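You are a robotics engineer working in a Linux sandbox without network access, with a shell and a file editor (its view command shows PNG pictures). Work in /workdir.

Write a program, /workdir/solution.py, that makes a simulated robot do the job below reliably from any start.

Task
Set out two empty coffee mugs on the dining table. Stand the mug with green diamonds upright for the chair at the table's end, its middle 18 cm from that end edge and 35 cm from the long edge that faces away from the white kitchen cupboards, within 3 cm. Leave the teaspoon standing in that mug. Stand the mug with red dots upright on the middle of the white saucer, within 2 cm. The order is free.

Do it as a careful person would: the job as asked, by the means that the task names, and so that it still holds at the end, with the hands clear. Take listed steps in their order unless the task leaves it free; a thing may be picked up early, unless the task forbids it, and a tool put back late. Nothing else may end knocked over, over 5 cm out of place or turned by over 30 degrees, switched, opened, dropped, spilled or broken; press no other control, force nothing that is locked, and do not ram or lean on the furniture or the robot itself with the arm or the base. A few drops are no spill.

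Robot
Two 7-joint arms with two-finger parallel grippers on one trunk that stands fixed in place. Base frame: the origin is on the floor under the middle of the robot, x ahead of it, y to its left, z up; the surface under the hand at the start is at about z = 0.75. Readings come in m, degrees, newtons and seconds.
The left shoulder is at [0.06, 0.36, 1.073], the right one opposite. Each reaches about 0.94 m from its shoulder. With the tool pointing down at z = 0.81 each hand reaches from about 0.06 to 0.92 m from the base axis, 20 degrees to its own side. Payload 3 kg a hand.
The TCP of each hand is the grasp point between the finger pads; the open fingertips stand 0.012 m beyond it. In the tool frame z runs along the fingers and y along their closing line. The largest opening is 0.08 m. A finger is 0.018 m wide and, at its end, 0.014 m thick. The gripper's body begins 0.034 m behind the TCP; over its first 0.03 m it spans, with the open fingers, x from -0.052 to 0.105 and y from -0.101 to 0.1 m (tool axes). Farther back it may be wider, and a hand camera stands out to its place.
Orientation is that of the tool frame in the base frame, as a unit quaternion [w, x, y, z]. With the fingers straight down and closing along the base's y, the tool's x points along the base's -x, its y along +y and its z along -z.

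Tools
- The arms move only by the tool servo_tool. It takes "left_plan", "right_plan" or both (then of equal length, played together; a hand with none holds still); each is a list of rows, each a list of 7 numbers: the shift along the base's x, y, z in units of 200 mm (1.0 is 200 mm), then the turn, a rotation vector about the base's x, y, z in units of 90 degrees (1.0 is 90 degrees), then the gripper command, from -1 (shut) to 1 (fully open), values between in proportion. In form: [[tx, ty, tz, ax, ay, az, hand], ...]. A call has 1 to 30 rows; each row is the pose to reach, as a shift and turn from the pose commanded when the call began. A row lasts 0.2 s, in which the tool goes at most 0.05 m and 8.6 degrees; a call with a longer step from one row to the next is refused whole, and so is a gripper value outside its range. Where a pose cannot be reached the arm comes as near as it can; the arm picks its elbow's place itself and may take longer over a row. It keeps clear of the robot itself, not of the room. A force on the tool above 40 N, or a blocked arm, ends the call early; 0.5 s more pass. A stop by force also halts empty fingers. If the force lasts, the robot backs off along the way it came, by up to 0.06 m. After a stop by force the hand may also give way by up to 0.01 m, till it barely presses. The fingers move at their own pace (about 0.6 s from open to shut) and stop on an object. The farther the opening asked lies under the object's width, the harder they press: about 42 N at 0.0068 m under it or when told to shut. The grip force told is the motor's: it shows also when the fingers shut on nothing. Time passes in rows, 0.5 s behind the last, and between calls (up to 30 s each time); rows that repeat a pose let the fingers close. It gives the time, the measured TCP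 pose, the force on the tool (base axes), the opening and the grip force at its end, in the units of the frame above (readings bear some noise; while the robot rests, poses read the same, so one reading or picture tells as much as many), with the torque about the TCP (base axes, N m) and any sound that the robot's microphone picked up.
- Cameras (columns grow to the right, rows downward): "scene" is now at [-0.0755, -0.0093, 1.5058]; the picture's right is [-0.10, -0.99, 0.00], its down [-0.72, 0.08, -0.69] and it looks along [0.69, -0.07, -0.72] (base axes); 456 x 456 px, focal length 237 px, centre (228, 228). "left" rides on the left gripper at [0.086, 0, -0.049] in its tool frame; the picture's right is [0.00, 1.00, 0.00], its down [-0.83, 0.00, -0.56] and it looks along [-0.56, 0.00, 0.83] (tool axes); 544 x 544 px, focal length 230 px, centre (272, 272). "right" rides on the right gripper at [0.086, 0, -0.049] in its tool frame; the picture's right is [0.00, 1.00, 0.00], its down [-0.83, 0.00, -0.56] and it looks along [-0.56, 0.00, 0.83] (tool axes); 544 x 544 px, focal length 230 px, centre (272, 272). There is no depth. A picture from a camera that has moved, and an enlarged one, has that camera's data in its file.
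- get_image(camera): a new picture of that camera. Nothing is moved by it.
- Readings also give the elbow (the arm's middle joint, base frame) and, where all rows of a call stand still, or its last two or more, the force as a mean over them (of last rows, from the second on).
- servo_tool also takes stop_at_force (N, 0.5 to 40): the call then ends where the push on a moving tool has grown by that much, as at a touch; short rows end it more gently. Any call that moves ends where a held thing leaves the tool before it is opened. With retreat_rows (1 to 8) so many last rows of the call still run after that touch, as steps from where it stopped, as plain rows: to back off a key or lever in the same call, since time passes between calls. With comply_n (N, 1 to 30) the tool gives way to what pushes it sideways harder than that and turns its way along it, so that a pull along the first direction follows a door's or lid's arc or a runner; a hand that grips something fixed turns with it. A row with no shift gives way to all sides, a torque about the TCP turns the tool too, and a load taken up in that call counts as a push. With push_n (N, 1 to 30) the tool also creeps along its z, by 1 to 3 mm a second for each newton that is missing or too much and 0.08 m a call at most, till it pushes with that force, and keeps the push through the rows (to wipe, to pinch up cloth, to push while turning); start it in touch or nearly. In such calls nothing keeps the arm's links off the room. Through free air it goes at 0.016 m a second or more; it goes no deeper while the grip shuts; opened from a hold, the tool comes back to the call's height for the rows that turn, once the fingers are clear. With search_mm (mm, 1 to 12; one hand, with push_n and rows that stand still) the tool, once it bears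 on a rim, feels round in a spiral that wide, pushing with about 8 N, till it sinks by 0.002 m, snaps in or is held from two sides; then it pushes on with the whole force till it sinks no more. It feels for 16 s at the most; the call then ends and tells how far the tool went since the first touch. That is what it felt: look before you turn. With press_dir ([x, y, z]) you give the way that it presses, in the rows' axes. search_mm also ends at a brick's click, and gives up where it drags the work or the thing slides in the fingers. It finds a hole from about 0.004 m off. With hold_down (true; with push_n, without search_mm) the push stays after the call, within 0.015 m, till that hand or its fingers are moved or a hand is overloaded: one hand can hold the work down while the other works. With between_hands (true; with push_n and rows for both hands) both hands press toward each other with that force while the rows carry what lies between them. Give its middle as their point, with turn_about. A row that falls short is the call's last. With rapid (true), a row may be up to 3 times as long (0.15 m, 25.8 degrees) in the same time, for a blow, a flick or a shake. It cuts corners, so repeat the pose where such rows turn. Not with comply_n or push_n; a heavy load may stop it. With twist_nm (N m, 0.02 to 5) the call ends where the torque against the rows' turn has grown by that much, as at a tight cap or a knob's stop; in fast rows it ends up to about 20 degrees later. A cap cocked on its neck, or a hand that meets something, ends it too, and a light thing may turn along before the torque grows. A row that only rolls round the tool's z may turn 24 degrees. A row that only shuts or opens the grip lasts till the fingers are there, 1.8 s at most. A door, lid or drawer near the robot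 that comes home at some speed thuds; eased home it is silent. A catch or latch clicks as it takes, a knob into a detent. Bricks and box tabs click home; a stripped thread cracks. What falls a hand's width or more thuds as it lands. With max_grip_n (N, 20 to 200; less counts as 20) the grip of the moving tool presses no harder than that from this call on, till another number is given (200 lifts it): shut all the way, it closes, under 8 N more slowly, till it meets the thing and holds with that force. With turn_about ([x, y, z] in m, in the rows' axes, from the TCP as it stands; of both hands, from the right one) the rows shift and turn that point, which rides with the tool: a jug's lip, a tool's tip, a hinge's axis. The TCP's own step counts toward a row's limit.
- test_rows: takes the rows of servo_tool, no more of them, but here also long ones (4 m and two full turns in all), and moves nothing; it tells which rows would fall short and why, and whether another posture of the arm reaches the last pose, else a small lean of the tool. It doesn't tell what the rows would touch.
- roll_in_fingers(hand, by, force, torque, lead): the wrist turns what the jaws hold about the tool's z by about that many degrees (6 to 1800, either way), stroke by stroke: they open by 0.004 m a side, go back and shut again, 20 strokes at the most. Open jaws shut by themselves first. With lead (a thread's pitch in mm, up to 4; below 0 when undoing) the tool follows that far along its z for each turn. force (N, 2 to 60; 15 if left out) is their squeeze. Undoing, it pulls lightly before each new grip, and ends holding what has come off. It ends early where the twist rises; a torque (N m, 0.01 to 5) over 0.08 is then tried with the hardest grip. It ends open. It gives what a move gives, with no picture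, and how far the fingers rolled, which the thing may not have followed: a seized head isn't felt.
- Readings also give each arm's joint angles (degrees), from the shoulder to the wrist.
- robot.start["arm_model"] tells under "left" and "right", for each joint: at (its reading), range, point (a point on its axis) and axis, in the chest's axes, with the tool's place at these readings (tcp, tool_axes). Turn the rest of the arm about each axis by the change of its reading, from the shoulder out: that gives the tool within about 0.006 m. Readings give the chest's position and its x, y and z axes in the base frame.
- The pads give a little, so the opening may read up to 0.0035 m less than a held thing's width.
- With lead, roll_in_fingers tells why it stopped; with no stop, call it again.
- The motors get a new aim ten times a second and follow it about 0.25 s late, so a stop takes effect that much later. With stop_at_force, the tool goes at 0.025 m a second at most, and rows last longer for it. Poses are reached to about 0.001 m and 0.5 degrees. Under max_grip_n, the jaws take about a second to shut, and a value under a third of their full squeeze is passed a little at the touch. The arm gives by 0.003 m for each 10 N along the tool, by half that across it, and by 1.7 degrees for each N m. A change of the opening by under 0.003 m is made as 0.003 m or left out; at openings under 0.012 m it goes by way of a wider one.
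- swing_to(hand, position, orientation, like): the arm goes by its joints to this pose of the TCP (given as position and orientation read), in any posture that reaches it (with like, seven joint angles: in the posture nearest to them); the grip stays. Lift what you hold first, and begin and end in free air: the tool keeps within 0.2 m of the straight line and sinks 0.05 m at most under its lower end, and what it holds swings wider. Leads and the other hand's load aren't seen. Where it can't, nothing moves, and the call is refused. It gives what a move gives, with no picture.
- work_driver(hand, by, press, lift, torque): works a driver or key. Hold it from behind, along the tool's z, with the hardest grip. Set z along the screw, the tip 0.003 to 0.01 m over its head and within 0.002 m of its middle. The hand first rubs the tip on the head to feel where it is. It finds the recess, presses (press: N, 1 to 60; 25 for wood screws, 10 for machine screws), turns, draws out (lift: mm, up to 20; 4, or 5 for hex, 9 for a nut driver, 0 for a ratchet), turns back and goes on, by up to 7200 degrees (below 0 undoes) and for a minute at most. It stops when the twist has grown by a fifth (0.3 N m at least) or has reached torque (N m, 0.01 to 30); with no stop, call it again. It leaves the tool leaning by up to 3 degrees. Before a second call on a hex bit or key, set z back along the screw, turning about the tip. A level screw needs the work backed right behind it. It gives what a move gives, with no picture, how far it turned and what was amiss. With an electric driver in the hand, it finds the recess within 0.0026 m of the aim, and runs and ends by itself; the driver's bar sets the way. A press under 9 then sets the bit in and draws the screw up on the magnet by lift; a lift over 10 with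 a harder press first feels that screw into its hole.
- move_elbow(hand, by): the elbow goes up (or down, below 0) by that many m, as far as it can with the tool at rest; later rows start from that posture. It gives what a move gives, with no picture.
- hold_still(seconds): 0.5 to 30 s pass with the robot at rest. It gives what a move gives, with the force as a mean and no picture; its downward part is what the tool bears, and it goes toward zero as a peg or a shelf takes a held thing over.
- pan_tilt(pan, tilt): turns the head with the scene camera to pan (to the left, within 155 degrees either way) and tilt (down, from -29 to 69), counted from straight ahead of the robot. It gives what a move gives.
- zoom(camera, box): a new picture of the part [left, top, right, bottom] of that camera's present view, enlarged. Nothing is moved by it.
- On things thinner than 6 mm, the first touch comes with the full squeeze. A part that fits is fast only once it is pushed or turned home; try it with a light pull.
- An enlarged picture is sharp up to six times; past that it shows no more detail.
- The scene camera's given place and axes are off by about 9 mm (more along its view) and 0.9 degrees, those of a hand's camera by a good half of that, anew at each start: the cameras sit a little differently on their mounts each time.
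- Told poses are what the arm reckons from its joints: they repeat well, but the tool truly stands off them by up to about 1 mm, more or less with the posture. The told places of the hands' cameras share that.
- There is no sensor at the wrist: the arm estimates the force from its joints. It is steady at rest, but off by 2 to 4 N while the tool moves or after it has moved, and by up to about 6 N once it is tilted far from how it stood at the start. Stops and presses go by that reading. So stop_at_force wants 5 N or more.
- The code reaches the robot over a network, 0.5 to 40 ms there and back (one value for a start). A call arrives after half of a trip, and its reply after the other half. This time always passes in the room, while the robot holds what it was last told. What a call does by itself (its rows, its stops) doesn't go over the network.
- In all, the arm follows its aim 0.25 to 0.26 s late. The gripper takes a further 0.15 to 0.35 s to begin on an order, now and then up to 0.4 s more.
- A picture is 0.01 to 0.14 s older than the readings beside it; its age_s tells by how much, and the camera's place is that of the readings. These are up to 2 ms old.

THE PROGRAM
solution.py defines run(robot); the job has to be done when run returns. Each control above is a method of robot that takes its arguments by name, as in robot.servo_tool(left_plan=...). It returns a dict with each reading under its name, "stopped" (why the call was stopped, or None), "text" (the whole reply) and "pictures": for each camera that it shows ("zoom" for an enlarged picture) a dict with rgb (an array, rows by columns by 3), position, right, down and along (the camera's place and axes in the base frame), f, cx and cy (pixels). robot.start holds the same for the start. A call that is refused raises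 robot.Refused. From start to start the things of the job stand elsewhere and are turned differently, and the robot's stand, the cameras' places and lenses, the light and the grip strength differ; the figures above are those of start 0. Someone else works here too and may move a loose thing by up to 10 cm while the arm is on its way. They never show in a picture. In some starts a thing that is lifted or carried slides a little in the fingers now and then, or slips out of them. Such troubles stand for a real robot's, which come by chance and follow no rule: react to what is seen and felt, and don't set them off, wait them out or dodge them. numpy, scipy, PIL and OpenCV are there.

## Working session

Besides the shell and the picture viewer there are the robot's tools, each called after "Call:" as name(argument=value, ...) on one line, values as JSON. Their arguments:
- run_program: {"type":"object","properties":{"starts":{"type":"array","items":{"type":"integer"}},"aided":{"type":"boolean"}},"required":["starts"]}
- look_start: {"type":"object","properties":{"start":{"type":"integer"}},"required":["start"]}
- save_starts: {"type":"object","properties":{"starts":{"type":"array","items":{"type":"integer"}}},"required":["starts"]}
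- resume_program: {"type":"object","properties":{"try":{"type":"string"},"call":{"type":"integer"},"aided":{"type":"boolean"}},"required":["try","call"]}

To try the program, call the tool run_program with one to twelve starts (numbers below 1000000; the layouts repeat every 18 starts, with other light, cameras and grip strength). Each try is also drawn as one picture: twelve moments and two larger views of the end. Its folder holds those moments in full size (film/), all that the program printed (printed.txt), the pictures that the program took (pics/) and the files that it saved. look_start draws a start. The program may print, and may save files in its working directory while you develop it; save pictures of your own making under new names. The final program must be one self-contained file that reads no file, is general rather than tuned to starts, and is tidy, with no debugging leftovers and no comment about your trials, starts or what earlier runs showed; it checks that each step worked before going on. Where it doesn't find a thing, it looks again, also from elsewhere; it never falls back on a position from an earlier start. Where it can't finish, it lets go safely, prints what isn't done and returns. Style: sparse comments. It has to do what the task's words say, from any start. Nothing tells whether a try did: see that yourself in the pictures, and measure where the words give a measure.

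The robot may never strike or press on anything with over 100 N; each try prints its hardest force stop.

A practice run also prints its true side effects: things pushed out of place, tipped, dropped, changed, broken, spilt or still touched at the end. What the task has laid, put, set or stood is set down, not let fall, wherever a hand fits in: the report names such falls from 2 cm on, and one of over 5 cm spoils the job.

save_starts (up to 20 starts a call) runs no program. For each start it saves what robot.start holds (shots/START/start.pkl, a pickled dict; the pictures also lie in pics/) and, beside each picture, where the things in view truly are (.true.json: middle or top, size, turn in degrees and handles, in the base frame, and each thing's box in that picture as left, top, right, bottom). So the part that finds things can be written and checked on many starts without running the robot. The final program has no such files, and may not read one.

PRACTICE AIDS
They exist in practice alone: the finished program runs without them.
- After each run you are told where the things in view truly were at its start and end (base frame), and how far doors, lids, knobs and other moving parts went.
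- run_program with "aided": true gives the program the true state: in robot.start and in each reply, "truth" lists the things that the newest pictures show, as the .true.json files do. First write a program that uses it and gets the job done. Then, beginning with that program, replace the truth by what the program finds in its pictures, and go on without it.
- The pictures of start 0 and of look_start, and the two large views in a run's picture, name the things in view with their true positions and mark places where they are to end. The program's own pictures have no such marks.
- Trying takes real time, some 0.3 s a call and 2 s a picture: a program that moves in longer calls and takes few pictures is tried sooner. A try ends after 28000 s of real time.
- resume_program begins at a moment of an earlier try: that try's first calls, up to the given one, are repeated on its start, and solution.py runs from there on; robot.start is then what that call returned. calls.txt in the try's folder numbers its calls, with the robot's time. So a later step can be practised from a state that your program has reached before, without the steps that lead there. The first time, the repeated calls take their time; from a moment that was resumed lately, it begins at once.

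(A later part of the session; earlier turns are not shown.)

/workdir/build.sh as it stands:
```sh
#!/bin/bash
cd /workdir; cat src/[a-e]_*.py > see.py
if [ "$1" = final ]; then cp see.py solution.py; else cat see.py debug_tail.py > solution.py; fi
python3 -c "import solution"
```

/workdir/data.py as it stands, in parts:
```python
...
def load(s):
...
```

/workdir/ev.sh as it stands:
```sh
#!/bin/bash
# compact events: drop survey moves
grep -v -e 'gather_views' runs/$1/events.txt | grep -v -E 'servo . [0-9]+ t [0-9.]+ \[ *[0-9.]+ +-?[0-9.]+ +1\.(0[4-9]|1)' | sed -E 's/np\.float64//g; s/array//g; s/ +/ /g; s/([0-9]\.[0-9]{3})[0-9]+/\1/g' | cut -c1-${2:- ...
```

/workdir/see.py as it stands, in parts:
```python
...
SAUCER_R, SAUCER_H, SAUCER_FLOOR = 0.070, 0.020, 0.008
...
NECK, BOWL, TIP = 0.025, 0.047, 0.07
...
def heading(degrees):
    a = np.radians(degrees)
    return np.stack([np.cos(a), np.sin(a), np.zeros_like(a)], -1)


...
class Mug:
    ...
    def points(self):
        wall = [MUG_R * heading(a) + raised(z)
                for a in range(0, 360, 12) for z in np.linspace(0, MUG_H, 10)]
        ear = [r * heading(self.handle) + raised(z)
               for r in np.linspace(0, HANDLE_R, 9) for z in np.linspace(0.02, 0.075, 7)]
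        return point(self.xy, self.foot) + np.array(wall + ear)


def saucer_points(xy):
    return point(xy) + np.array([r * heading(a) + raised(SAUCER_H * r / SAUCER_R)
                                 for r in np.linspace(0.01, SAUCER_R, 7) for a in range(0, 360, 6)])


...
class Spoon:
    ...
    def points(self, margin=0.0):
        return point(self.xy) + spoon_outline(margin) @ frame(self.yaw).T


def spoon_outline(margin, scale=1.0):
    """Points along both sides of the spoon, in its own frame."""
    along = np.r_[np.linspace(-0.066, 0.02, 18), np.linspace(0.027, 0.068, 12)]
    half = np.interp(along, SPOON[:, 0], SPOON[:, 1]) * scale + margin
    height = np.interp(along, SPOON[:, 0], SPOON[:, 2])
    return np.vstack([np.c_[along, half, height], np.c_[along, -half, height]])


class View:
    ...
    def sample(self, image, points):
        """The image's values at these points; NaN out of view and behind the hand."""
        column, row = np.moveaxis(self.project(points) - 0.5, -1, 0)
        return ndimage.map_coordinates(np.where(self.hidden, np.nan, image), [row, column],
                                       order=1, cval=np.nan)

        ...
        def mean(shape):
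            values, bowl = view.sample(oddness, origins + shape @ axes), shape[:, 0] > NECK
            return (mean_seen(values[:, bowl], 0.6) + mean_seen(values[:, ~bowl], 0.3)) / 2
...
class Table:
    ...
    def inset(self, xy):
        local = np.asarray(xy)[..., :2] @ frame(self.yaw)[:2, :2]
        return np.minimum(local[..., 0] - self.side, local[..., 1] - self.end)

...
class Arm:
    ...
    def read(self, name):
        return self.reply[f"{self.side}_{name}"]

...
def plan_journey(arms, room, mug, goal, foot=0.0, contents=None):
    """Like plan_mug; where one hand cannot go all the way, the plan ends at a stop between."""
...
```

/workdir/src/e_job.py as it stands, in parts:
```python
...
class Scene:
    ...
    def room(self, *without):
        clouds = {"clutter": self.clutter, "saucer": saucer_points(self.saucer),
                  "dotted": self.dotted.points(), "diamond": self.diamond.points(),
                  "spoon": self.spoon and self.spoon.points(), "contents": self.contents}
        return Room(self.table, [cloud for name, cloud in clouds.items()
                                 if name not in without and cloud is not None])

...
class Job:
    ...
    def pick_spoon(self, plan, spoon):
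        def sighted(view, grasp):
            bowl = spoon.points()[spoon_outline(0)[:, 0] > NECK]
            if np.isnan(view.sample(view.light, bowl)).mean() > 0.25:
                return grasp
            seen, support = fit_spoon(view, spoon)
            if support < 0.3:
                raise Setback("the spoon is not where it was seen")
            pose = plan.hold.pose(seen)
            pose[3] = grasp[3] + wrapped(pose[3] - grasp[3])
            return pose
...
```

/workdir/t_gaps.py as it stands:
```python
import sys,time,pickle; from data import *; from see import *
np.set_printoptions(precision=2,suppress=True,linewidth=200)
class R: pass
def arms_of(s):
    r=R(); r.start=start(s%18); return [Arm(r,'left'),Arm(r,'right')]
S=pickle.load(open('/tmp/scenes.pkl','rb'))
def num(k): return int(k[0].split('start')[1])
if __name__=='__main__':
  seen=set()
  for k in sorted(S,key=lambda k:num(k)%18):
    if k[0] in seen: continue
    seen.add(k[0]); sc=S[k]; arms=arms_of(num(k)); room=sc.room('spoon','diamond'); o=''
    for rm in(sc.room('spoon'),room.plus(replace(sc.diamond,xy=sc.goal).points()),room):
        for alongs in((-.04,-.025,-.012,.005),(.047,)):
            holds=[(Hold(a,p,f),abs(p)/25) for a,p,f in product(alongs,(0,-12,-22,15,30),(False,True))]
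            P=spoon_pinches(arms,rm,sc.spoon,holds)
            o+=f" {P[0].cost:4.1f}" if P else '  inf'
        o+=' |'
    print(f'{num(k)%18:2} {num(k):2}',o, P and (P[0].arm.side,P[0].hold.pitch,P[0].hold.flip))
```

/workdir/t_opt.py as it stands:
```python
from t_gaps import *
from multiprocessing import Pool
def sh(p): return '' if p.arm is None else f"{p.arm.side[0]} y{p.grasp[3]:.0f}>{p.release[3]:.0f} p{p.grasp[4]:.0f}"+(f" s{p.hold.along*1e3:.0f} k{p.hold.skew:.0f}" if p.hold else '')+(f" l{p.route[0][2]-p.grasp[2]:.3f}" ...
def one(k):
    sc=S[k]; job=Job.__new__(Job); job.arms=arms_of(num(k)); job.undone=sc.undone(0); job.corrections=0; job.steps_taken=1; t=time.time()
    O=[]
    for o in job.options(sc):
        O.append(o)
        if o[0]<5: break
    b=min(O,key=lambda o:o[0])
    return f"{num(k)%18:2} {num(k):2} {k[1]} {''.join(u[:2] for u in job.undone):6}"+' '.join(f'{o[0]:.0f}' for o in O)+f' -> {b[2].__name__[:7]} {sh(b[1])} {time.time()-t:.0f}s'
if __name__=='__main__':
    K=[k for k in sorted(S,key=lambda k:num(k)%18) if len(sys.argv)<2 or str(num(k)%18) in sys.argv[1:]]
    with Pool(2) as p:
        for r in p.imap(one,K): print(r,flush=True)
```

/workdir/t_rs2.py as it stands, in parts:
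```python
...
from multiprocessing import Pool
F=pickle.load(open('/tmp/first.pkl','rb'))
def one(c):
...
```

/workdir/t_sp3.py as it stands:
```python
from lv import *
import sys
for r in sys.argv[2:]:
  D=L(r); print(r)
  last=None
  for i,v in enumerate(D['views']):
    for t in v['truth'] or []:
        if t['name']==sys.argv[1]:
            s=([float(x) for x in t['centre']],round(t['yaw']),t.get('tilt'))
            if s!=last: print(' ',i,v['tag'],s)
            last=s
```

View /tmp/m.png

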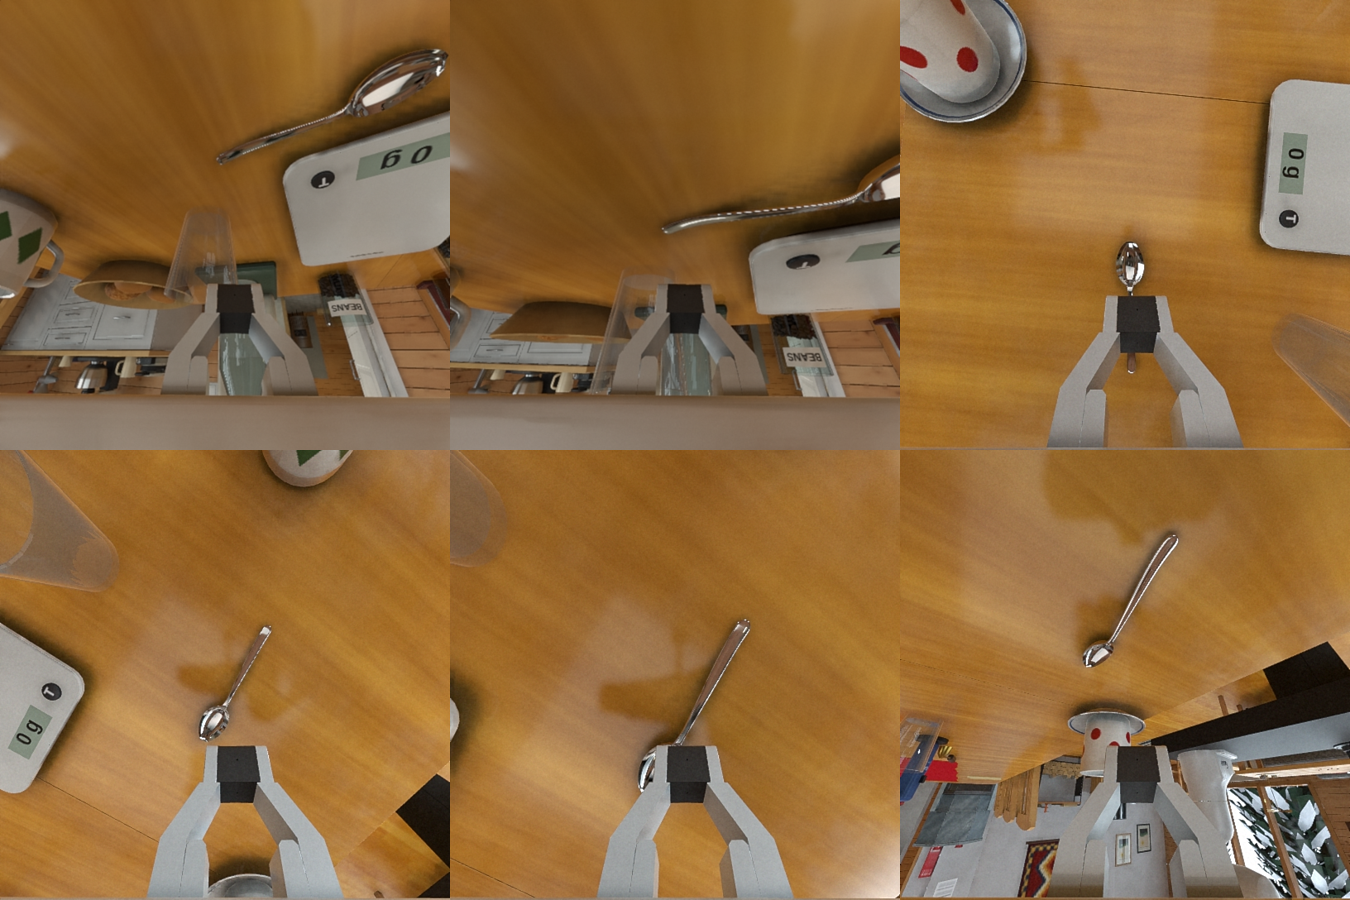

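```bash
cd /workdir && python3 - <<'E'
def sub(p,a,b):
    p='src/'+p; s=open(p).read(); assert s.count(a)==1,(p,a,s.count(a)); open(p,'w').write(s.replace(a,b))
sub('e_job.py','''            bowl = spoon.points()[spoon_outline(0)[:, 0] > NECK]
            if np.isnan(view.sample(view.light, bowl)).mean() > 0.25:
''','''            hidden = np.isnan(view.sample(view.light, spoon.points()))
            bowl = spoon_outline(0)[:, 0] > NECK
            if hidden[bowl].mean() > 0.25 or hidden[~bowl].mean() > 0.65:
''')
E
./build.sh
cat > t_rm.py <<'E'
from t_gaps import *
from t_opt import sh
from multiprocessing import Pool
F=pickle.load(open('/tmp/first.pkl','rb'))
def one(l):
    sc0=F[l]; rng=np.random.default_rng(l); arms=arms_of(l); out=[]
    for what in ('dotted','saucer','diamond'):
        n=0; C=[]
        for _ in range(200):
            if n==int(sys.argv[1]): break
            d=rng.uniform(0.06,0.1)*heading(rng.uniform(0,360))[:2]
            if what=='saucer': sc=replace(sc0,saucer=sc0.saucer+d); P=saucer_points(sc.saucer); xy=sc.saucer
            else:
                m=getattr(sc0,what); m=replace(m,xy=m.xy+d); sc=replace(sc0,**{what:m}); P=m.points(); xy=m.xy
            if what=='diamond': sc=replace(sc,dotted=Mug(sc0.saucer-[0,.006],85.,SAUCER_FLOOR))
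            R=sc.room(what).tree.data
            if cKDTree(R[:,:2]).query(P[:,:2])[0].min()<0.004 or sc.table.inset(P).min()<0.005: continue
            n+=1
            if what=='diamond': c=plan_journey(arms,sc.room('diamond','spoon'),sc.diamond,sc.goal).cost
            else:
                c=plan_journey(arms,sc.room('dotted','saucer'),sc.dotted,sc.saucer,SAUCER_FLOOR).cost
                if np.isinf(c): c=1000+plan_journey(arms,sc.room('dotted','saucer','diamond','spoon'),sc.dotted,sc.saucer,SAUCER_FLOOR).cost
            C.append(f'{c:.0f}'+(str(xy) if c>20 else ''))
        out.append(what[:3]+' '+' '.join(C))
    return f'L{l}: '+' | '.join(out)
if __name__=='__main__':
    with Pool(2) as p:
        for o in p.imap(one,range(18)): print(o,flush=True)
E
time timeout 570 python3 t_rm.py 8
```

```text
L0: dot 0 0 0 0 0 0 0 0 | sau 0 0 0 0 0 0 0 0 | dia 0 0 0 0 0 1 1 0
L1: dot 0 0 0 0 0 0 0 0 | sau 1 0 1 1 1 1 0 0 | dia 0 0 0 0 2 0 0 0
L2: dot 0 0 0 0 0 0 0 0 | sau 0 0 0 0 0 0 0 0 | dia 0 0 0 0 0 0 0 1
L3: dot 0 0 0 0 0 0 0 0 | sau 0 0 0 0 0 0 0 0 | dia 0 0 0 0 0 0 0 0
L4: dot 0 0 0 0 0 0 0 0 | sau 1 0 0 1 0 0 0 1 | dia 1 0 0 0 0 1 1 0
L5: dot 0 0 0 0 0 0 0 0 | sau 1 0 0 0 1 0 1 0 | dia 1 0 1 0 0 0 0 0
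L6: dot 0 0 0 0 0 0 0 0 | sau 0 0 0 2 1 1 2 1 | dia 0 0 0 0 0 0 0 0
L7: dot 0 0 0 0 0 0 0 0 | sau 0 0 0 0 0 0 0 0 | dia 0 0 0 0 0 0 0 0
L8: dot 1 0 0 0 0 0 0 0 | sau 0 0 0 0 0 0 0 0 | dia 0 0 0 0 0 0 2 0
L9: dot 0 0 0 1 0 0 0 0 | sau 0 0 0 0 0 0 0 0 | dia 0 0 0 0 0 0 0 0
L10: dot 0 0 0 0 0 0 0 0 | sau 0 0 0 0 0 0 0 0 | dia 0 0 0 0 0 0 0 0
L11: dot 0 0 0 0 0 0 0 0 | sau 0 0 0 0 0 0 0 0 | dia 0 0 0 0 0 0 0 1
L12: dot 0 0 0 0 0 0 0 0 | sau 0 0 0 0 0 0 0 0 | dia 0 0 0 0 1 0 0 0
L13: dot 0 0 0 1 0 0 0 0 | sau 0 0 0 0 0 0 0 0 | dia 0 0 0 0 0 0 0 0
L14: dot 0 0 1 0 2 0 0 0 | sau 0 0 0 0 0 0 0 0 | dia 0 0 0 0 0 0 0 0
L15: dot 0 1 0 0 0 0 0 0 | sau 0 0 0 0 0 0 0 0 | dia 0 0 1 0 0 0 0 0
L16: dot 0 0 0 0 0 0 0 0 | sau 0 0 0 0 0 0 0 0 | dia 0 0 0 0 0 0 0 0
L17: dot 0 0 0 0 0 0 0 0 | sau 0 0 0 0 0 0 0 0 | dia 0 0 0 0 0 0 0 0
real	4m22.691s
user	8m35.392s
sys	0m0.318s
```

```bash
cd /workdir && for r in 340 342 346 352 355 327 333; do echo "== $r"; ./ev.sh 028_start$r 150 | awk '/STEP lay_spoon_aside/{f=1;n=0} f&&/servo/{n++; if(n>=5) print} /SETBACK/{if(f)print} /find_saucer/{f=0}' | sed -E 's/ F \[[^]]*\] j \[[^]]*\]//; s/ servo //' | cut -c1-120 | head -8; python3 t_sp3.py teaspoon 028_start$r | head -5 | tail -4; done
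```

```text
== 340
r 1 t 283.2 [ 0.733 -0.002 0.766 26.49 -12.225 -0.166] w 0.026 
r 3 t 284.1 [ 0.732 -0.001 0.774 26.265 -11.802 0.075] w 0.012 stopped in row 3 (right hand): the 
r 1 t 284.8 [ 0.733 -0.002 0.78 26.165 -11.83 0.198] w 0.000 
r 14 t 286.3 [ 0.733 -0.003 0.779 26.052 -11.943 0.183] w 0.000 stopped in row 5 (right hand): the fo
r 1 t 287.8 [ 0.733 -0.002 0.778 26.046 -12.166 0.132] w 0.059 
SETBACK stopped in row 3 (right hand): the held thing left the tool; the commanded pose is now the measured one
r 9 t 292.9 [ 0.732 -0.003 1. 26.046 -12.166 0.132] w 0.059 
l 8 t 355.9 [ 0.65 -0.019 0.762 -169.674 -0.332 -0.145] w 0.028 
  0 gather_views ([0.718, -0.047, 0.757], 74, 0)
  37 gather_views ([0.675, -0.014, 0.757], 13, 18)
  45 gather_views ([0.6, -0.201, 0.757], -57, 18)
  53 stand_spoon ([0.735, -0.243, 0.932], -48, 78)
== 342
r 1 t 289.1 [ 0.761 -0.072 0.764 88.693 -11.857 -0.027] w 0.028 
r 3 t 290.2 [ 0.762 -0.073 0.779 88.693 -11.857 -0.027] w 0.028 
r 1 t 291.0 [ 0.763 -0.073 0.781 88.601 -12.171 0.638] w 0.028 
r 7 t 293.1 [ 0.734 -0.205 0.782 104.335 -11.897 -0.352] w 0.027 
r 7 t 295.0 [ 0.623 -0.28 0.782 120.155 -11.99 -0.12 ] w 0.027 
r 1 t 295.8 [ 0.624 -0.282 0.776 120.155 -11.99 -0.12 ] w 0.027 
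r 8 t 297.9 [ 0.623 -0.28 0.764 119.773 -12.232 0.193] w 0.027 
r 1 t 299.2 [ 0.623 -0.28 0.764 119.773 -12.232 0.193] w 0.055 
  0 gather_views ([0.753, -0.03, 0.757], -77, 0)
  37 gather_views ([0.596, -0.246, 0.757], -52, 3)
  53 gather_views ([0.519, -0.197, 0.757], -60, 0)
  61 stand_spoon ([0.722, -0.128, 0.926], 119, 109)
== 346
r 1 t 341.5 [ 0.737 -0.004 0.763 -52.311 0.153 0.052] w 0.027 
r 3 t 342.7 [ 0.737 -0.004 0.776 -52.311 0.153 0.052] w 0.027 
r 1 t 343.4 [ 0.737 -0.003 0.78 -52.823 -0.153 -0.308] w 0.027 
r 11 t 346.2 [ 0.604 -0.119 0.78 12.744 -0.025 0.228] w 0.027 
r 12 t 349.1 [ 0.551 -0.286 0.78 79.611 0.059 -0.249] w 0.027 
r 1 t 349.9 [ 0.552 -0.286 0.774 80.184 0.221 -0.263] w 0.027 
r 8 t 352.0 [ 0.552 -0.286 0.763 80.184 -0.208 0.424] w 0.027 
r 1 t 353.2 [ 0.552 -0.286 0.763 80.184 -0.208 0.424] w 0.056 
  0 gather_views ([0.745, -0.056, 0.757], 96, 0)
  46 gather_views ([0.57, -0.233, 0.757], -111, 0)
  68 gather_views ([0.556, -0.256, 0.757], -79, 5)
  76 stand_spoon ([0.734, -0.191, 0.934], -80, 76)
== 352
r 1 t 408.9 [ 0.781 -0.127 0.763 61.495 0.216 -0.138] w 0.028 
r 3 t 410.0 [ 0.781 -0.128 0.777 61.495 -0.354 -0.077] w 0.028 
r 1 t 410.7 [ 0.781 -0.128 0.78 61.494 0.394 0.234] w 0.028 
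r 5 t 413.0 [ 0.689 -0.147 0.78 90.648 -0.244 0.08 ] w 0.028 
r 5 t 414.5 [ 0.663 -0.24 0.78 120.098 -0.057 -0.099] w 0.028 
r 1 t 415.2 [ 0.663 -0.241 0.773 120.098 -0.057 -0.099] w 0.028 
r 7 t 417.1 [ 0.664 -0.241 0.763 120.098 -0.057 -0.099] w 0.028 
r 1 t 418.4 [ 0.664 -0.241 0.763 120.098 -0.057 -0.099] w 0.057 
  0 gather_views ([0.78, -0.08, 0.757], -90, 0)
  51 gather_views ([0.632, -0.206, 0.757], -46, 0)
  59 stand_spoon ([0.81, -0.228, 0.937], -98, 86)
  60 gather_views ([0.801, -0.237, 0.823], -83, 75)
== 355
l 1 t 284.2 [ 0.699 0.107 0.763 -95.19 0.007 0.162] w 0.004 
l 3 t 285.3 [ 0.699 0.108 0.776 -95.19 0. 0. ] w 0.004 
l 2 t 286.2 [ 0.698 0.107 0.804 -95.19 0. 0. ] w 0.004 
l 5 t 287.7 [ 0.621 0.07 0.806 -123.026 -0.101 -0.055] w 0.004 
l 20 t 292.2 [ 0.521 -0.202 0.804 -239.49 -0.1 0.057] w 0.004 
l 4 t 293.6 [ 0.521 -0.203 0.774 -240.257 -0.141 0.214] w 0.004 
l 8 t 295.6 [ 0.521 -0.203 0.763 -240.257 0.083 -0.313] w 0.004 
l 1 t 296.8 [ 0.521 -0.203 0.763 -240.257 0.083 -0.313] w 0.028 
  0 gather_views ([0.7, 0.103, 0.757], 87, 0)
  37 gather_views ([0.519, -0.199, 0.757], -61, 0)
  45 stand_spoon ([0.678, -0.147, 0.932], -62, 76)
  46 gather_views ([0.679, -0.147, 0.823], -58, 76)
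== 327
r 1 t 256.0 [ 0.765 -0.103 0.764 79.662 -12.123 0.201] w 0.006 
r 3 t 257.1 [ 0.765 -0.102 0.778 79.662 -12.123 0.201] w 0.006 
r 1 t 258.0 [ 0.765 -0.102 0.781 79.118 -11.77 -0.347] w 0.006 
r 12 t 260.9 [ 0.676 -0.121 0.782 9.475 -12.222 0.14 ] w 0.006 
r 12 t 263.8 [ 0.587 -0.139 0.781 -59.965 -12.098 -0.307] w 0.006 
r 1 t 264.5 [ 0.588 -0.139 0.776 -60.459 -11.705 0.442] w 0.006 
r 8 t 266.6 [ 0.587 -0.138 0.764 -59.829 -12.032 0.036] w 0.006 
r 1 t 267.7 [ 0.587 -0.138 0.764 -59.829 -12.032 0.036] w 0.028 
  0 gather_views ([0.77, -0.077, 0.757], 80, 0)
  37 gather_views ([0.6, -0.16, 0.757], -60, 0)
  59 stand_spoon ([0.728, -0.194, 0.932], -60, 76)
  60 gather_views ([0.729, -0.194, 0.823], -65, 76)
== 333
r 1 t 416.0 [ 0.809 -0.038 0.764 75.971 -12.081 0.179] w 0.007 
r 3 t 417.2 [ 0.809 -0.038 0.779 75.689 -12.286 -0.095] w 0.007 
r 1 t 418.0 [ 0.808 -0.038 0.781 75.689 -12.286 -0.095] w 0.007 
r 12 t 420.9 [ 0.675 -0.084 0.782 7.753 -11.758 0.24 ] w 0.007 
r 12 t 423.8 [ 0.54 -0.125 0.781 -59.576 -11.779 -0.005] w 0.007 
r 1 t 424.5 [ 0.54 -0.125 0.776 -60.016 -12.207 -0.244] w 0.007 
r 8 t 426.6 [ 0.54 -0.125 0.764 -59.986 -11.782 0.037] w 0.007 
r 1 t 427.7 [ 0.54 -0.125 0.764 -59.986 -11.782 0.037] w 0.028 
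  0 gather_views ([0.819, 0.002, 0.757], 77, 0)
  60 gather_views ([0.56, -0.16, 0.757], -60, 0)
  76 stand_spoon ([0.785, -0.144, 0.936], -81, 77)
  77 gather_views ([0.788, -0.146, 0.823], -83, 75)
```

```bash
cd /workdir && ./build.sh final && wc -l solution.py && awk 'length>100' solution.py | head && python -c "import ast;ast.parse(open('solution.py').read())" && cp solution.py /tmp/final_v29.py && cat solution.py | head -400
```

```text
1363 solution.py
"""Sets out two mugs and a teaspoon on the dining table.

The hand cameras survey the table before every step; the next step follows from what they show.
A pose is [x, y, z, yaw, pitch, roll] in metres and degrees, with zero angles for fingers down.
"""
from contextlib import contextmanager, suppress
from dataclasses import dataclass, replace
from itertools import product

import cv2
import numpy as np
from scipy import ndimage
from scipy.optimize import least_squares
from scipy.spatial import cKDTree
from scipy.spatial.transform import Rotation

TABLE_Z = 0.75
FROM_END, FROM_SIDE = 0.18, 0.35
MUG_R, MUG_H, MUG_WALL, MUG_FLOOR, HANDLE_R = 0.040, 0.088, 0.005, 0.009, 0.072
SAUCER_R, SAUCER_H, SAUCER_FLOOR = 0.070, 0.020, 0.008
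# The teaspoon from handle end to tip: place along it, half width, height when it lies.
SPOON = np.array([
    [-0.069, 0.0030, 0.002], [-0.047, 0.0037, 0.003], [-0.020, 0.0032, 0.007],
    [0.016, 0.0022, 0.013], [0.024, 0.0025, 0.012], [0.029, 0.0090, 0.010],
    [0.037, 0.0130, 0.009], [0.047, 0.0145, 0.009], [0.057, 0.0125, 0.009],
    [0.065, 0.0080, 0.009], [0.070, 0.0035, 0.009]])
NECK, BOWL, TIP = 0.025, 0.047, 0.07
FINGERS_DOWN = np.diag([-1.0, 1.0, -1.0])
OFF_CENTRE = 0.005  # a mug with its handle has its middle a little off its axis
EDGE_INSET = 0.004  # the table's near edge shows a little inside its true place


class Setback(Exception):
    """A step did not work out; the table has to be surveyed again."""


class Impasse(Setback):
    """Nothing can be done with what the survey shows."""


def heading(degrees):
    a = np.radians(degrees)
    return np.stack([np.cos(a), np.sin(a), np.zeros_like(a)], -1)


def point(xy, height=0.0):
    return np.array([xy[0], xy[1], TABLE_Z + height])


def raised(height):
    return np.array([0.0, 0.0, height])


def distance(a, b):
    return float(np.linalg.norm(np.asarray(a)[:2] - np.asarray(b)[:2]))


def wrapped(degrees):
    return (degrees + 180.0) % 360.0 - 180.0


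def lattice(*axes):
    return np.stack(np.meshgrid(*axes, indexing="ij"), -1).reshape(-1, len(axes))


def frame(yaw, pitch=0.0, roll=0.0):
    angles = np.stack(np.broadcast_arrays(yaw, roll, pitch), -1)
    return Rotation.from_euler("ZXY", angles, degrees=True).as_matrix()


def tool_axes(pose):
    return frame(*pose.T[3:]) @ FINGERS_DOWN


def pose_of(position, axes, near_yaw):
    yaw, roll, pitch = Rotation.from_matrix(axes @ FINGERS_DOWN).as_euler("ZXY", degrees=True)
    return np.array([*position, near_yaw + wrapped(yaw - near_yaw), pitch, roll])


def lifted(pose, height):
    return pose + [0, 0, height, 0, 0, 0]


def placed(points, pose):
    return pose[..., None, :3] + points @ np.swapaxes(tool_axes(pose), -1, -2)


def in_tool(points, pose):
    return (points - pose[:3]) @ tool_axes(pose)


# ---------------------------------------------------------------- seeing

@dataclass
class Mug:
    xy: np.ndarray
    handle: float
    foot: float = 0.0

    def miss(self, goal):
        """How far off it stands, taking its middle both with and without the handle."""
        with_handle = self.xy + (HANDLE_R - MUG_R) / 2 * heading(self.handle)[:2]
        return max(distance(self.xy, goal), distance(with_handle, goal))

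    def points(self):
        wall = [MUG_R * heading(a) + raised(z)
                for a in range(0, 360, 12) for z in np.linspace(0, MUG_H, 10)]
        ear = [r * heading(self.handle) + raised(z)
               for r in np.linspace(0, HANDLE_R, 9) for z in np.linspace(0.02, 0.075, 7)]
        return point(self.xy, self.foot) + np.array(wall + ear)


def saucer_points(xy):
    return point(xy) + np.array([r * heading(a) + raised(SAUCER_H * r / SAUCER_R)
                                 for r in np.linspace(0.01, SAUCER_R, 7) for a in range(0, 360, 6)])


@dataclass
class Spoon:
    xy: np.ndarray
    yaw: float

    def points(self, margin=0.0):
        return point(self.xy) + spoon_outline(margin) @ frame(self.yaw).T


def spoon_outline(margin, scale=1.0):
    """Points along both sides of the spoon, in its own frame."""
    along = np.r_[np.linspace(-0.066, 0.02, 18), np.linspace(0.027, 0.068, 12)]
    half = np.interp(along, SPOON[:, 0], SPOON[:, 1]) * scale + margin
    height = np.interp(along, SPOON[:, 0], SPOON[:, 2])
    return np.vstack([np.c_[along, half, height], np.c_[along, -half, height]])


class View:
    """A hand camera's picture, with the colour measures that tell things from wood."""

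    def __init__(self, picture, pose, opening, mount):
        self.told = (np.array(picture["position"]),
                     np.stack([picture["right"], picture["down"], picture["along"]], 1))
        self.focal, self.centre = picture["f"], np.array([picture["cx"], picture["cy"]])
        self.pose, self.opening = pose, opening
        self.rgb = cv2.GaussianBlur(picture["rgb"].astype(np.float32), (0, 0), 0.7) + 3
        red, green, blue = np.moveaxis(self.rgb, 2, 0)
        self.blueness, self.greenness = blue / red, green / red
        self.light = np.log(red + green + blue)
        tint = green / (red + blue)
        tint /= np.median(tint)
        self.red = (tint < 0.8) & (self.greenness < 0.7)
        self.green = (tint > 1.13) & (self.greenness > 0.85)
        self.china = np.maximum(np.clip((self.blueness - 0.5) / 0.25, 0, 1), self.red | self.green)
        self.remount(mount)

    def remount(self, mount):
        position, axes = self.told
        self.position = position + axes @ mount[:3]
        self.axes = axes @ Rotation.from_rotvec(mount[3:]).as_matrix()
        finger = np.vstack([lattice([-0.011, 0.011], [-0.002, 0.017], [-0.006, 0.014]),
                            lattice([-0.013, 0.013], [-0.002, 0.032], [-0.036])])
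        finger[:, 1] += self.opening / 2
        palm = lattice([-0.022, 0.022], [-0.1, 0.1], [-0.06, -0.032])
        self.hidden = np.zeros(self.light.shape, bool)
        for part in (finger, finger * [1, -1, 1], palm):
            self.hide(placed(part, self.pose))
        return self

    def silhouette(self, points):
        hull = cv2.convexHull(self.project(points).astype(np.int32))
        return cv2.fillConvexPoly(np.zeros(self.light.shape, np.uint8), hull, 1) > 0

    def hide(self, points):
        self.hidden |= self.silhouette(points)
        return self

    def project(self, points):
        local = (points - self.position) @ self.axes
        return self.focal * local[..., :2] / np.maximum(local[..., 2:], 1e-3) + self.centre

    def sample(self, image, points):
        """The image's values at these points; NaN out of view and behind the hand."""
        column, row = np.moveaxis(self.project(points) - 0.5, -1, 0)
        return ndimage.map_coordinates(np.where(self.hidden, np.nan, image), [row, column],
                                       order=1, cval=np.nan)

    def plan_view(self, image, xs, ys, height, outside=0.0):
        """The image as it falls on a level grid."""
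        basis = np.array([[0, xs[1] - xs[0], xs[0]], [ys[1] - ys[0], 0, ys[0]],
                          [0, 0, TABLE_Z + height]])
        basis[:, 2] -= self.position
        lens = np.array([[self.focal, 0, self.centre[0] - 0.5],
                         [0, self.focal, self.centre[1] - 0.5], [0, 0, 1]])
        mapping = lens @ self.axes.T @ basis
        visible = np.where(self.hidden, outside, image).astype(np.float32)
        plan = cv2.warpPerspective(visible, mapping, (len(ys), len(xs)), borderValue=outside,
                                   flags=cv2.INTER_LINEAR | cv2.WARP_INVERSE_MAP)
        depth = (mapping[2, 0] * np.arange(len(ys)) + mapping[2, 1] * np.arange(len(xs))[:, None]
                 + mapping[2, 2])
        return np.where(depth > 0.02, plan, outside)

    def wood(self):
        """Pixels that show bare wood or its wide, even sheen, with not even a glass in front."""
        blueness = cv2.GaussianBlur(self.blueness, (0, 0), 0.8)
        woody = (self.greenness > 0.5) & (self.greenness < 0.85)
        ahead = lattice(np.linspace(0.5, 0.95, 30), np.linspace(-0.3, 0.4, 40), [TABLE_Z])
        usual = np.nanpercentile(self.sample(np.where(woody, blueness, 1.0), ahead), 15)
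        slope = np.hypot(*np.gradient(cv2.GaussianBlur(self.blueness, (0, 0), 1.3)))
        wide = ndimage.distance_transform_edt(woody & (blueness < 0.55) & (slope < 0.006)) > 30
        sheen = wide.any() & (ndimage.distance_transform_edt(~wide) < 30)
        return sheen | woody & (blueness < min(usual, 0.28) + 0.055)

    def oddness(self, depth):
        """How much each pixel stands out from its surroundings, as mirror-like steel does."""
        size = int(0.03 * self.focal / depth) * 2 + 1
        around = cv2.medianBlur(np.clip(self.rgb, 0, 255).astype(np.uint8), size) + 1.0
        light = np.abs(self.light - np.log(around.sum(2))) / 0.45
        tint = (self.blueness - around[..., 2] / around[..., 0]) / 0.25
        return np.clip(np.maximum(light, tint), 0, 1)


def mean_seen(values, least=0.3):
    """Mean over the last axis of what is in view; NaN where too little is."""
    seen = np.isfinite(values)
    mean = np.where(seen, values, 0).sum(-1) / np.maximum(seen.sum(-1), 1)
    return np.where(seen.mean(-1) >= least, mean, np.nan)


def over_views(scores):
    """Mean over the views; of many, only the four best count, since a thing may be hidden."""
    best = -np.sort(-np.stack(scores, -1), -1)[..., :4]
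    return np.nansum(best, -1) / np.maximum(np.isfinite(best).sum(-1), min(len(scores), 2))


def climb(score, guess, stages):
    """Coarse-to-fine grid search; a stage is (reach, step) with one value for each unknown."""
    best, value = np.array(guess, float), 0.0
    for stage, (reach, step) in enumerate(stages):
        trials = best + lattice(*[np.arange(-r, r + s / 2, s) for r, s in zip(reach, step)])
        values = score(trials, stage)
        best, value = trials[np.argmax(values)], float(values.max())
    return best, value


def peaks(score, xs, ys, count, apart):
    score = score.copy()
    for _ in range(count):
        i, j = np.unravel_index(np.argmax(score), score.shape)
        if score[i, j] <= 0:
            return
        yield (i, j), np.array([xs[i], ys[j]])
        score[np.hypot(xs[:, None] - xs[i], ys - ys[j]) < apart] = 0


def camera_mount(views):
    """Shift and turn of a hand camera on its mount, from where the open finger pads show."""
    brightest = np.max([v.rgb.max(2) / np.median(v.rgb[:300].max(2)) for v in views], 0)
    dark = cv2.morphologyEx((brightest < 0.55).astype(np.uint8), cv2.MORPH_OPEN, np.ones((5, 5)))
    _, _, stats, middles = cv2.connectedComponentsWithStats(dark)
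    middles = middles[(stats[:, 4] > 1000) & (stats[:, 4] < 4500)] + 0.5
    view = views[0].remount(np.zeros(6))
    pads = placed(np.array([[-0.0005, -0.045, 0.0035], [-0.0005, 0.045, 0.0035]]), view.pose)
    gaps = np.linalg.norm(view.project(pads)[:, None] - middles, axis=2)
    if not len(middles) or gaps.min(1).max() > 60:
        return np.zeros(6)
    seen = middles[gaps.argmin(1)]
    spread = np.array([0.003, 0.003, 0.005, 0.007, 0.007, 0.007])

    def misfit(x):
        return np.r_[2 * (view.remount(x * spread).project(pads) - seen).ravel(), x]
    return least_squares(misfit, np.zeros(6)).x * spread


GRID_X, GRID_Y = np.arange(0.25, 1.15, 0.005), np.arange(-0.6, 0.65, 0.005)
LEVELS = np.arange(0.005, 0.33, 0.01)


def standing_space(views):
    """Voxels [x, y, level] through which no view sees wood and that stand on the table."""
    woods = [v.wood() for v in views]
    solid = np.stack([
        np.max([v.plan_view(w, GRID_X, GRID_Y, z) for v, w in zip(views, woods)], 0) < 0.7
        for z in LEVELS], -1)
    solid = ndimage.binary_opening(solid, np.ones((2, 2, 1)))
    rooted = np.cumprod(solid, 2).astype(bool)
    return solid & ndimage.binary_dilation(rooted, np.ones((5, 5, 1)))


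def disc(radius, hole=0.0):
    span = np.arange(-int(radius / 0.005), int(radius / 0.005) + 1) * 0.005
    distances = np.hypot(span[:, None], span)
    return (distances <= radius) & (distances >= hole)


def ring_mean(plan, inner, outer):
    ring = disc(outer, inner)
    return cv2.filter2D(plan.astype(float), -1, ring / ring.sum())


def cells_near(points, reach):
    cells = lattice(GRID_X, GRID_Y)
    gaps = cKDTree(points[:, :2]).query(cells, distance_upper_bound=reach)[0]
    return np.isfinite(gaps).reshape(len(GRID_X), -1)


def find_clutter(views, space, known):
    """Points that fill whatever else stands on the table. Wide pale things are flat ones."""
    height = (space * (LEVELS + 0.005)).max(2)
    pale = np.min([v.plan_view(v.china, GRID_X, GRID_Y, 0.02, 1.0) for v in views], 0) > 0.5
    flat = ndimage.binary_opening(ndimage.binary_fill_holes(pale), np.ones((23, 23)))
    flat = ndimage.binary_dilation(flat, disc(0.011))
    patches, count = ndimage.label(flat)
    height[flat & (ndimage.median(height, patches, np.arange(count + 1))[patches] < 0.13)] = 0.025
    height[cells_near(known, 0.012) & ~flat] = 0
    height[cells_near(known, 0.006)] = 0
    height = ndimage.grey_opening(height, footprint=disc(0.018))
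    solid = (height > 0.022)[..., None] & (LEVELS + 0.004 < height[..., None])
    skin = np.argwhere(solid & ~ndimage.binary_erosion(solid, np.ones((3, 3, 3))))
    return np.c_[GRID_X[skin[:, 0]], GRID_Y[skin[:, 1]], TABLE_Z + LEVELS[skin[:, 2]] + 0.005]


def step_across(view, image, inner, outer):
    return view.sample(image, inner) - view.sample(image, outer)


RING_STAGES = [((0.016, 0.016), (0.002, 0.002)), ((0.003, 0.003), (0.0005, 0.0005))]


def fit_saucer(views, guess):
    ring = heading(np.arange(0.0, 360, 6))

    def score(trials, stage):
        gap = (0.005, 0.003)[stage]
        middle = np.c_[trials, np.full(len(trials), TABLE_Z + SAUCER_H)][:, None]
        return over_views([mean_seen(step_across(
            v, v.china, middle + (SAUCER_R - gap) * ring, middle + (SAUCER_R + gap) * ring))
            for v in views])
    return climb(score, guess, RING_STAGES)


def find_saucer(views):
    china = np.min([v.plan_view(v.china, GRID_X, GRID_Y, SAUCER_H, 1.0) for v in views], 0)
    score = ring_mean(china, 0.045, 0.064) - ring_mean(china, 0.076, 0.09)
    fits = [fit_saucer(views, xy) for _, xy in peaks(score, GRID_X, GRID_Y, 3, 0.05)]
    xy, support = max(fits, key=lambda fit: fit[1], default=(None, 0))
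    return xy if support > 0.45 else None


def fit_mug(views, guess, foot=0.0):
    """Fits rim and flanks of an upright mug; gives its axis and how well the edges agree."""
    ring = heading(np.arange(0.0, 360, 7.5))
    top = raised(MUG_H - 0.001)

    def score(trials, stage):
        base = np.c_[trials, np.full(len(trials), TABLE_Z + foot)][:, None]
        scores = []
        for v in views:
            away = point(guess, foot) + top - v.position
            gap = max((0.003, 0.0012)[stage], 1.5 * np.linalg.norm(away) / v.focal)
            bearing = np.degrees(np.arctan2(away[1], away[0]))
            graze = np.degrees(np.arccos(min(MUG_R / np.hypot(*away[:2]), 1.0)))
            far = ring[ring @ heading(bearing) >= -np.cos(np.radians(graze)) - 1e-6]
            flanks = heading(bearing + 180 + np.repeat([-graze, graze], 6))
            rise = np.tile(np.linspace(0.3, 0.9, 6), 2)[:, None] * top
            out = np.vstack([far, flanks])
            edge = base + MUG_R * out + np.vstack([np.tile(top, (len(far), 1)), rise])
            outline = step_across(v, v.china, edge - gap * out, edge + gap * out)
            lip = base + top + (MUG_R - MUG_WALL + 0.001) * ring
            hollow = np.clip(step_across(v, v.light, lip + gap * ring, lip - gap * ring), -0.3, 0.3)
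            scores.append(0.65 * mean_seen(outline) + 0.35 * mean_seen(hollow) / 0.3)
        return over_views(scores)
    return climb(score, guess, RING_STAGES)


def pattern_share(views, xys, colour):
    """How much of the wall of a mug at each of these places shows the colour, china else."""
    band = lattice(np.arange(0.0, 360, 10), np.linspace(0.02, 0.06, 5))
    out = heading(band[:, 0])
    wall = np.c_[xys, np.full(len(xys), TABLE_Z)][:, None] + MUG_R * out + band[:, 1:] * raised(1)
    tints, chinas = [], []
    for v in views:
        sight = v.position - wall
        facing = (sight * out).sum(2) > 0.25 * np.linalg.norm(sight, axis=2)
        tints.append(np.where(facing, v.sample(getattr(v, colour), wall), np.nan))
        chinas.append(np.where(facing, v.sample(v.china, wall), np.nan))
    tint, china = (np.nan_to_num(mean_seen(np.hstack(s), 0.02)) for s in (tints, chinas))
    return np.clip(np.minimum(tint / 0.04, (0.7 - tint) / 0.2), 0, 1) * china ** 2


def handle_bearing(views, xy, foot):
    """The bearing at which a thin loop of china stands out from the mug."""
    bearings = np.arange(0.0, 360, 4)
    loop = np.array([[0.052, 0.071], [0.06, 0.069], [0.066, 0.062], [0.068, 0.052], [0.065, 0.04]])
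    ear = point(xy, foot) + heading(bearings)[:, None] * loop[:, :1] + loop[:, 1:] * raised(1)
    scores = []
    for v in views:
        size = int(0.009 * v.focal / np.linalg.norm(point(xy, MUG_H) - v.position)) * 2 + 1
        pale, bright = (cv2.morphologyEx(image, cv2.MORPH_TOPHAT, np.ones((size, size)))
                        for image in (v.china, v.light))
        thin = cv2.dilate(pale + 2 * np.minimum(bright / 0.4, 1) * v.china, np.ones((3, 3)))
        scores.append([mean_seen(v.sample(image, ear)) for image in (thin, v.china)])
    score = np.nan_to_num(mean_seen(np.stack(scores, -1), 1.5 / len(views))).prod(0)
```

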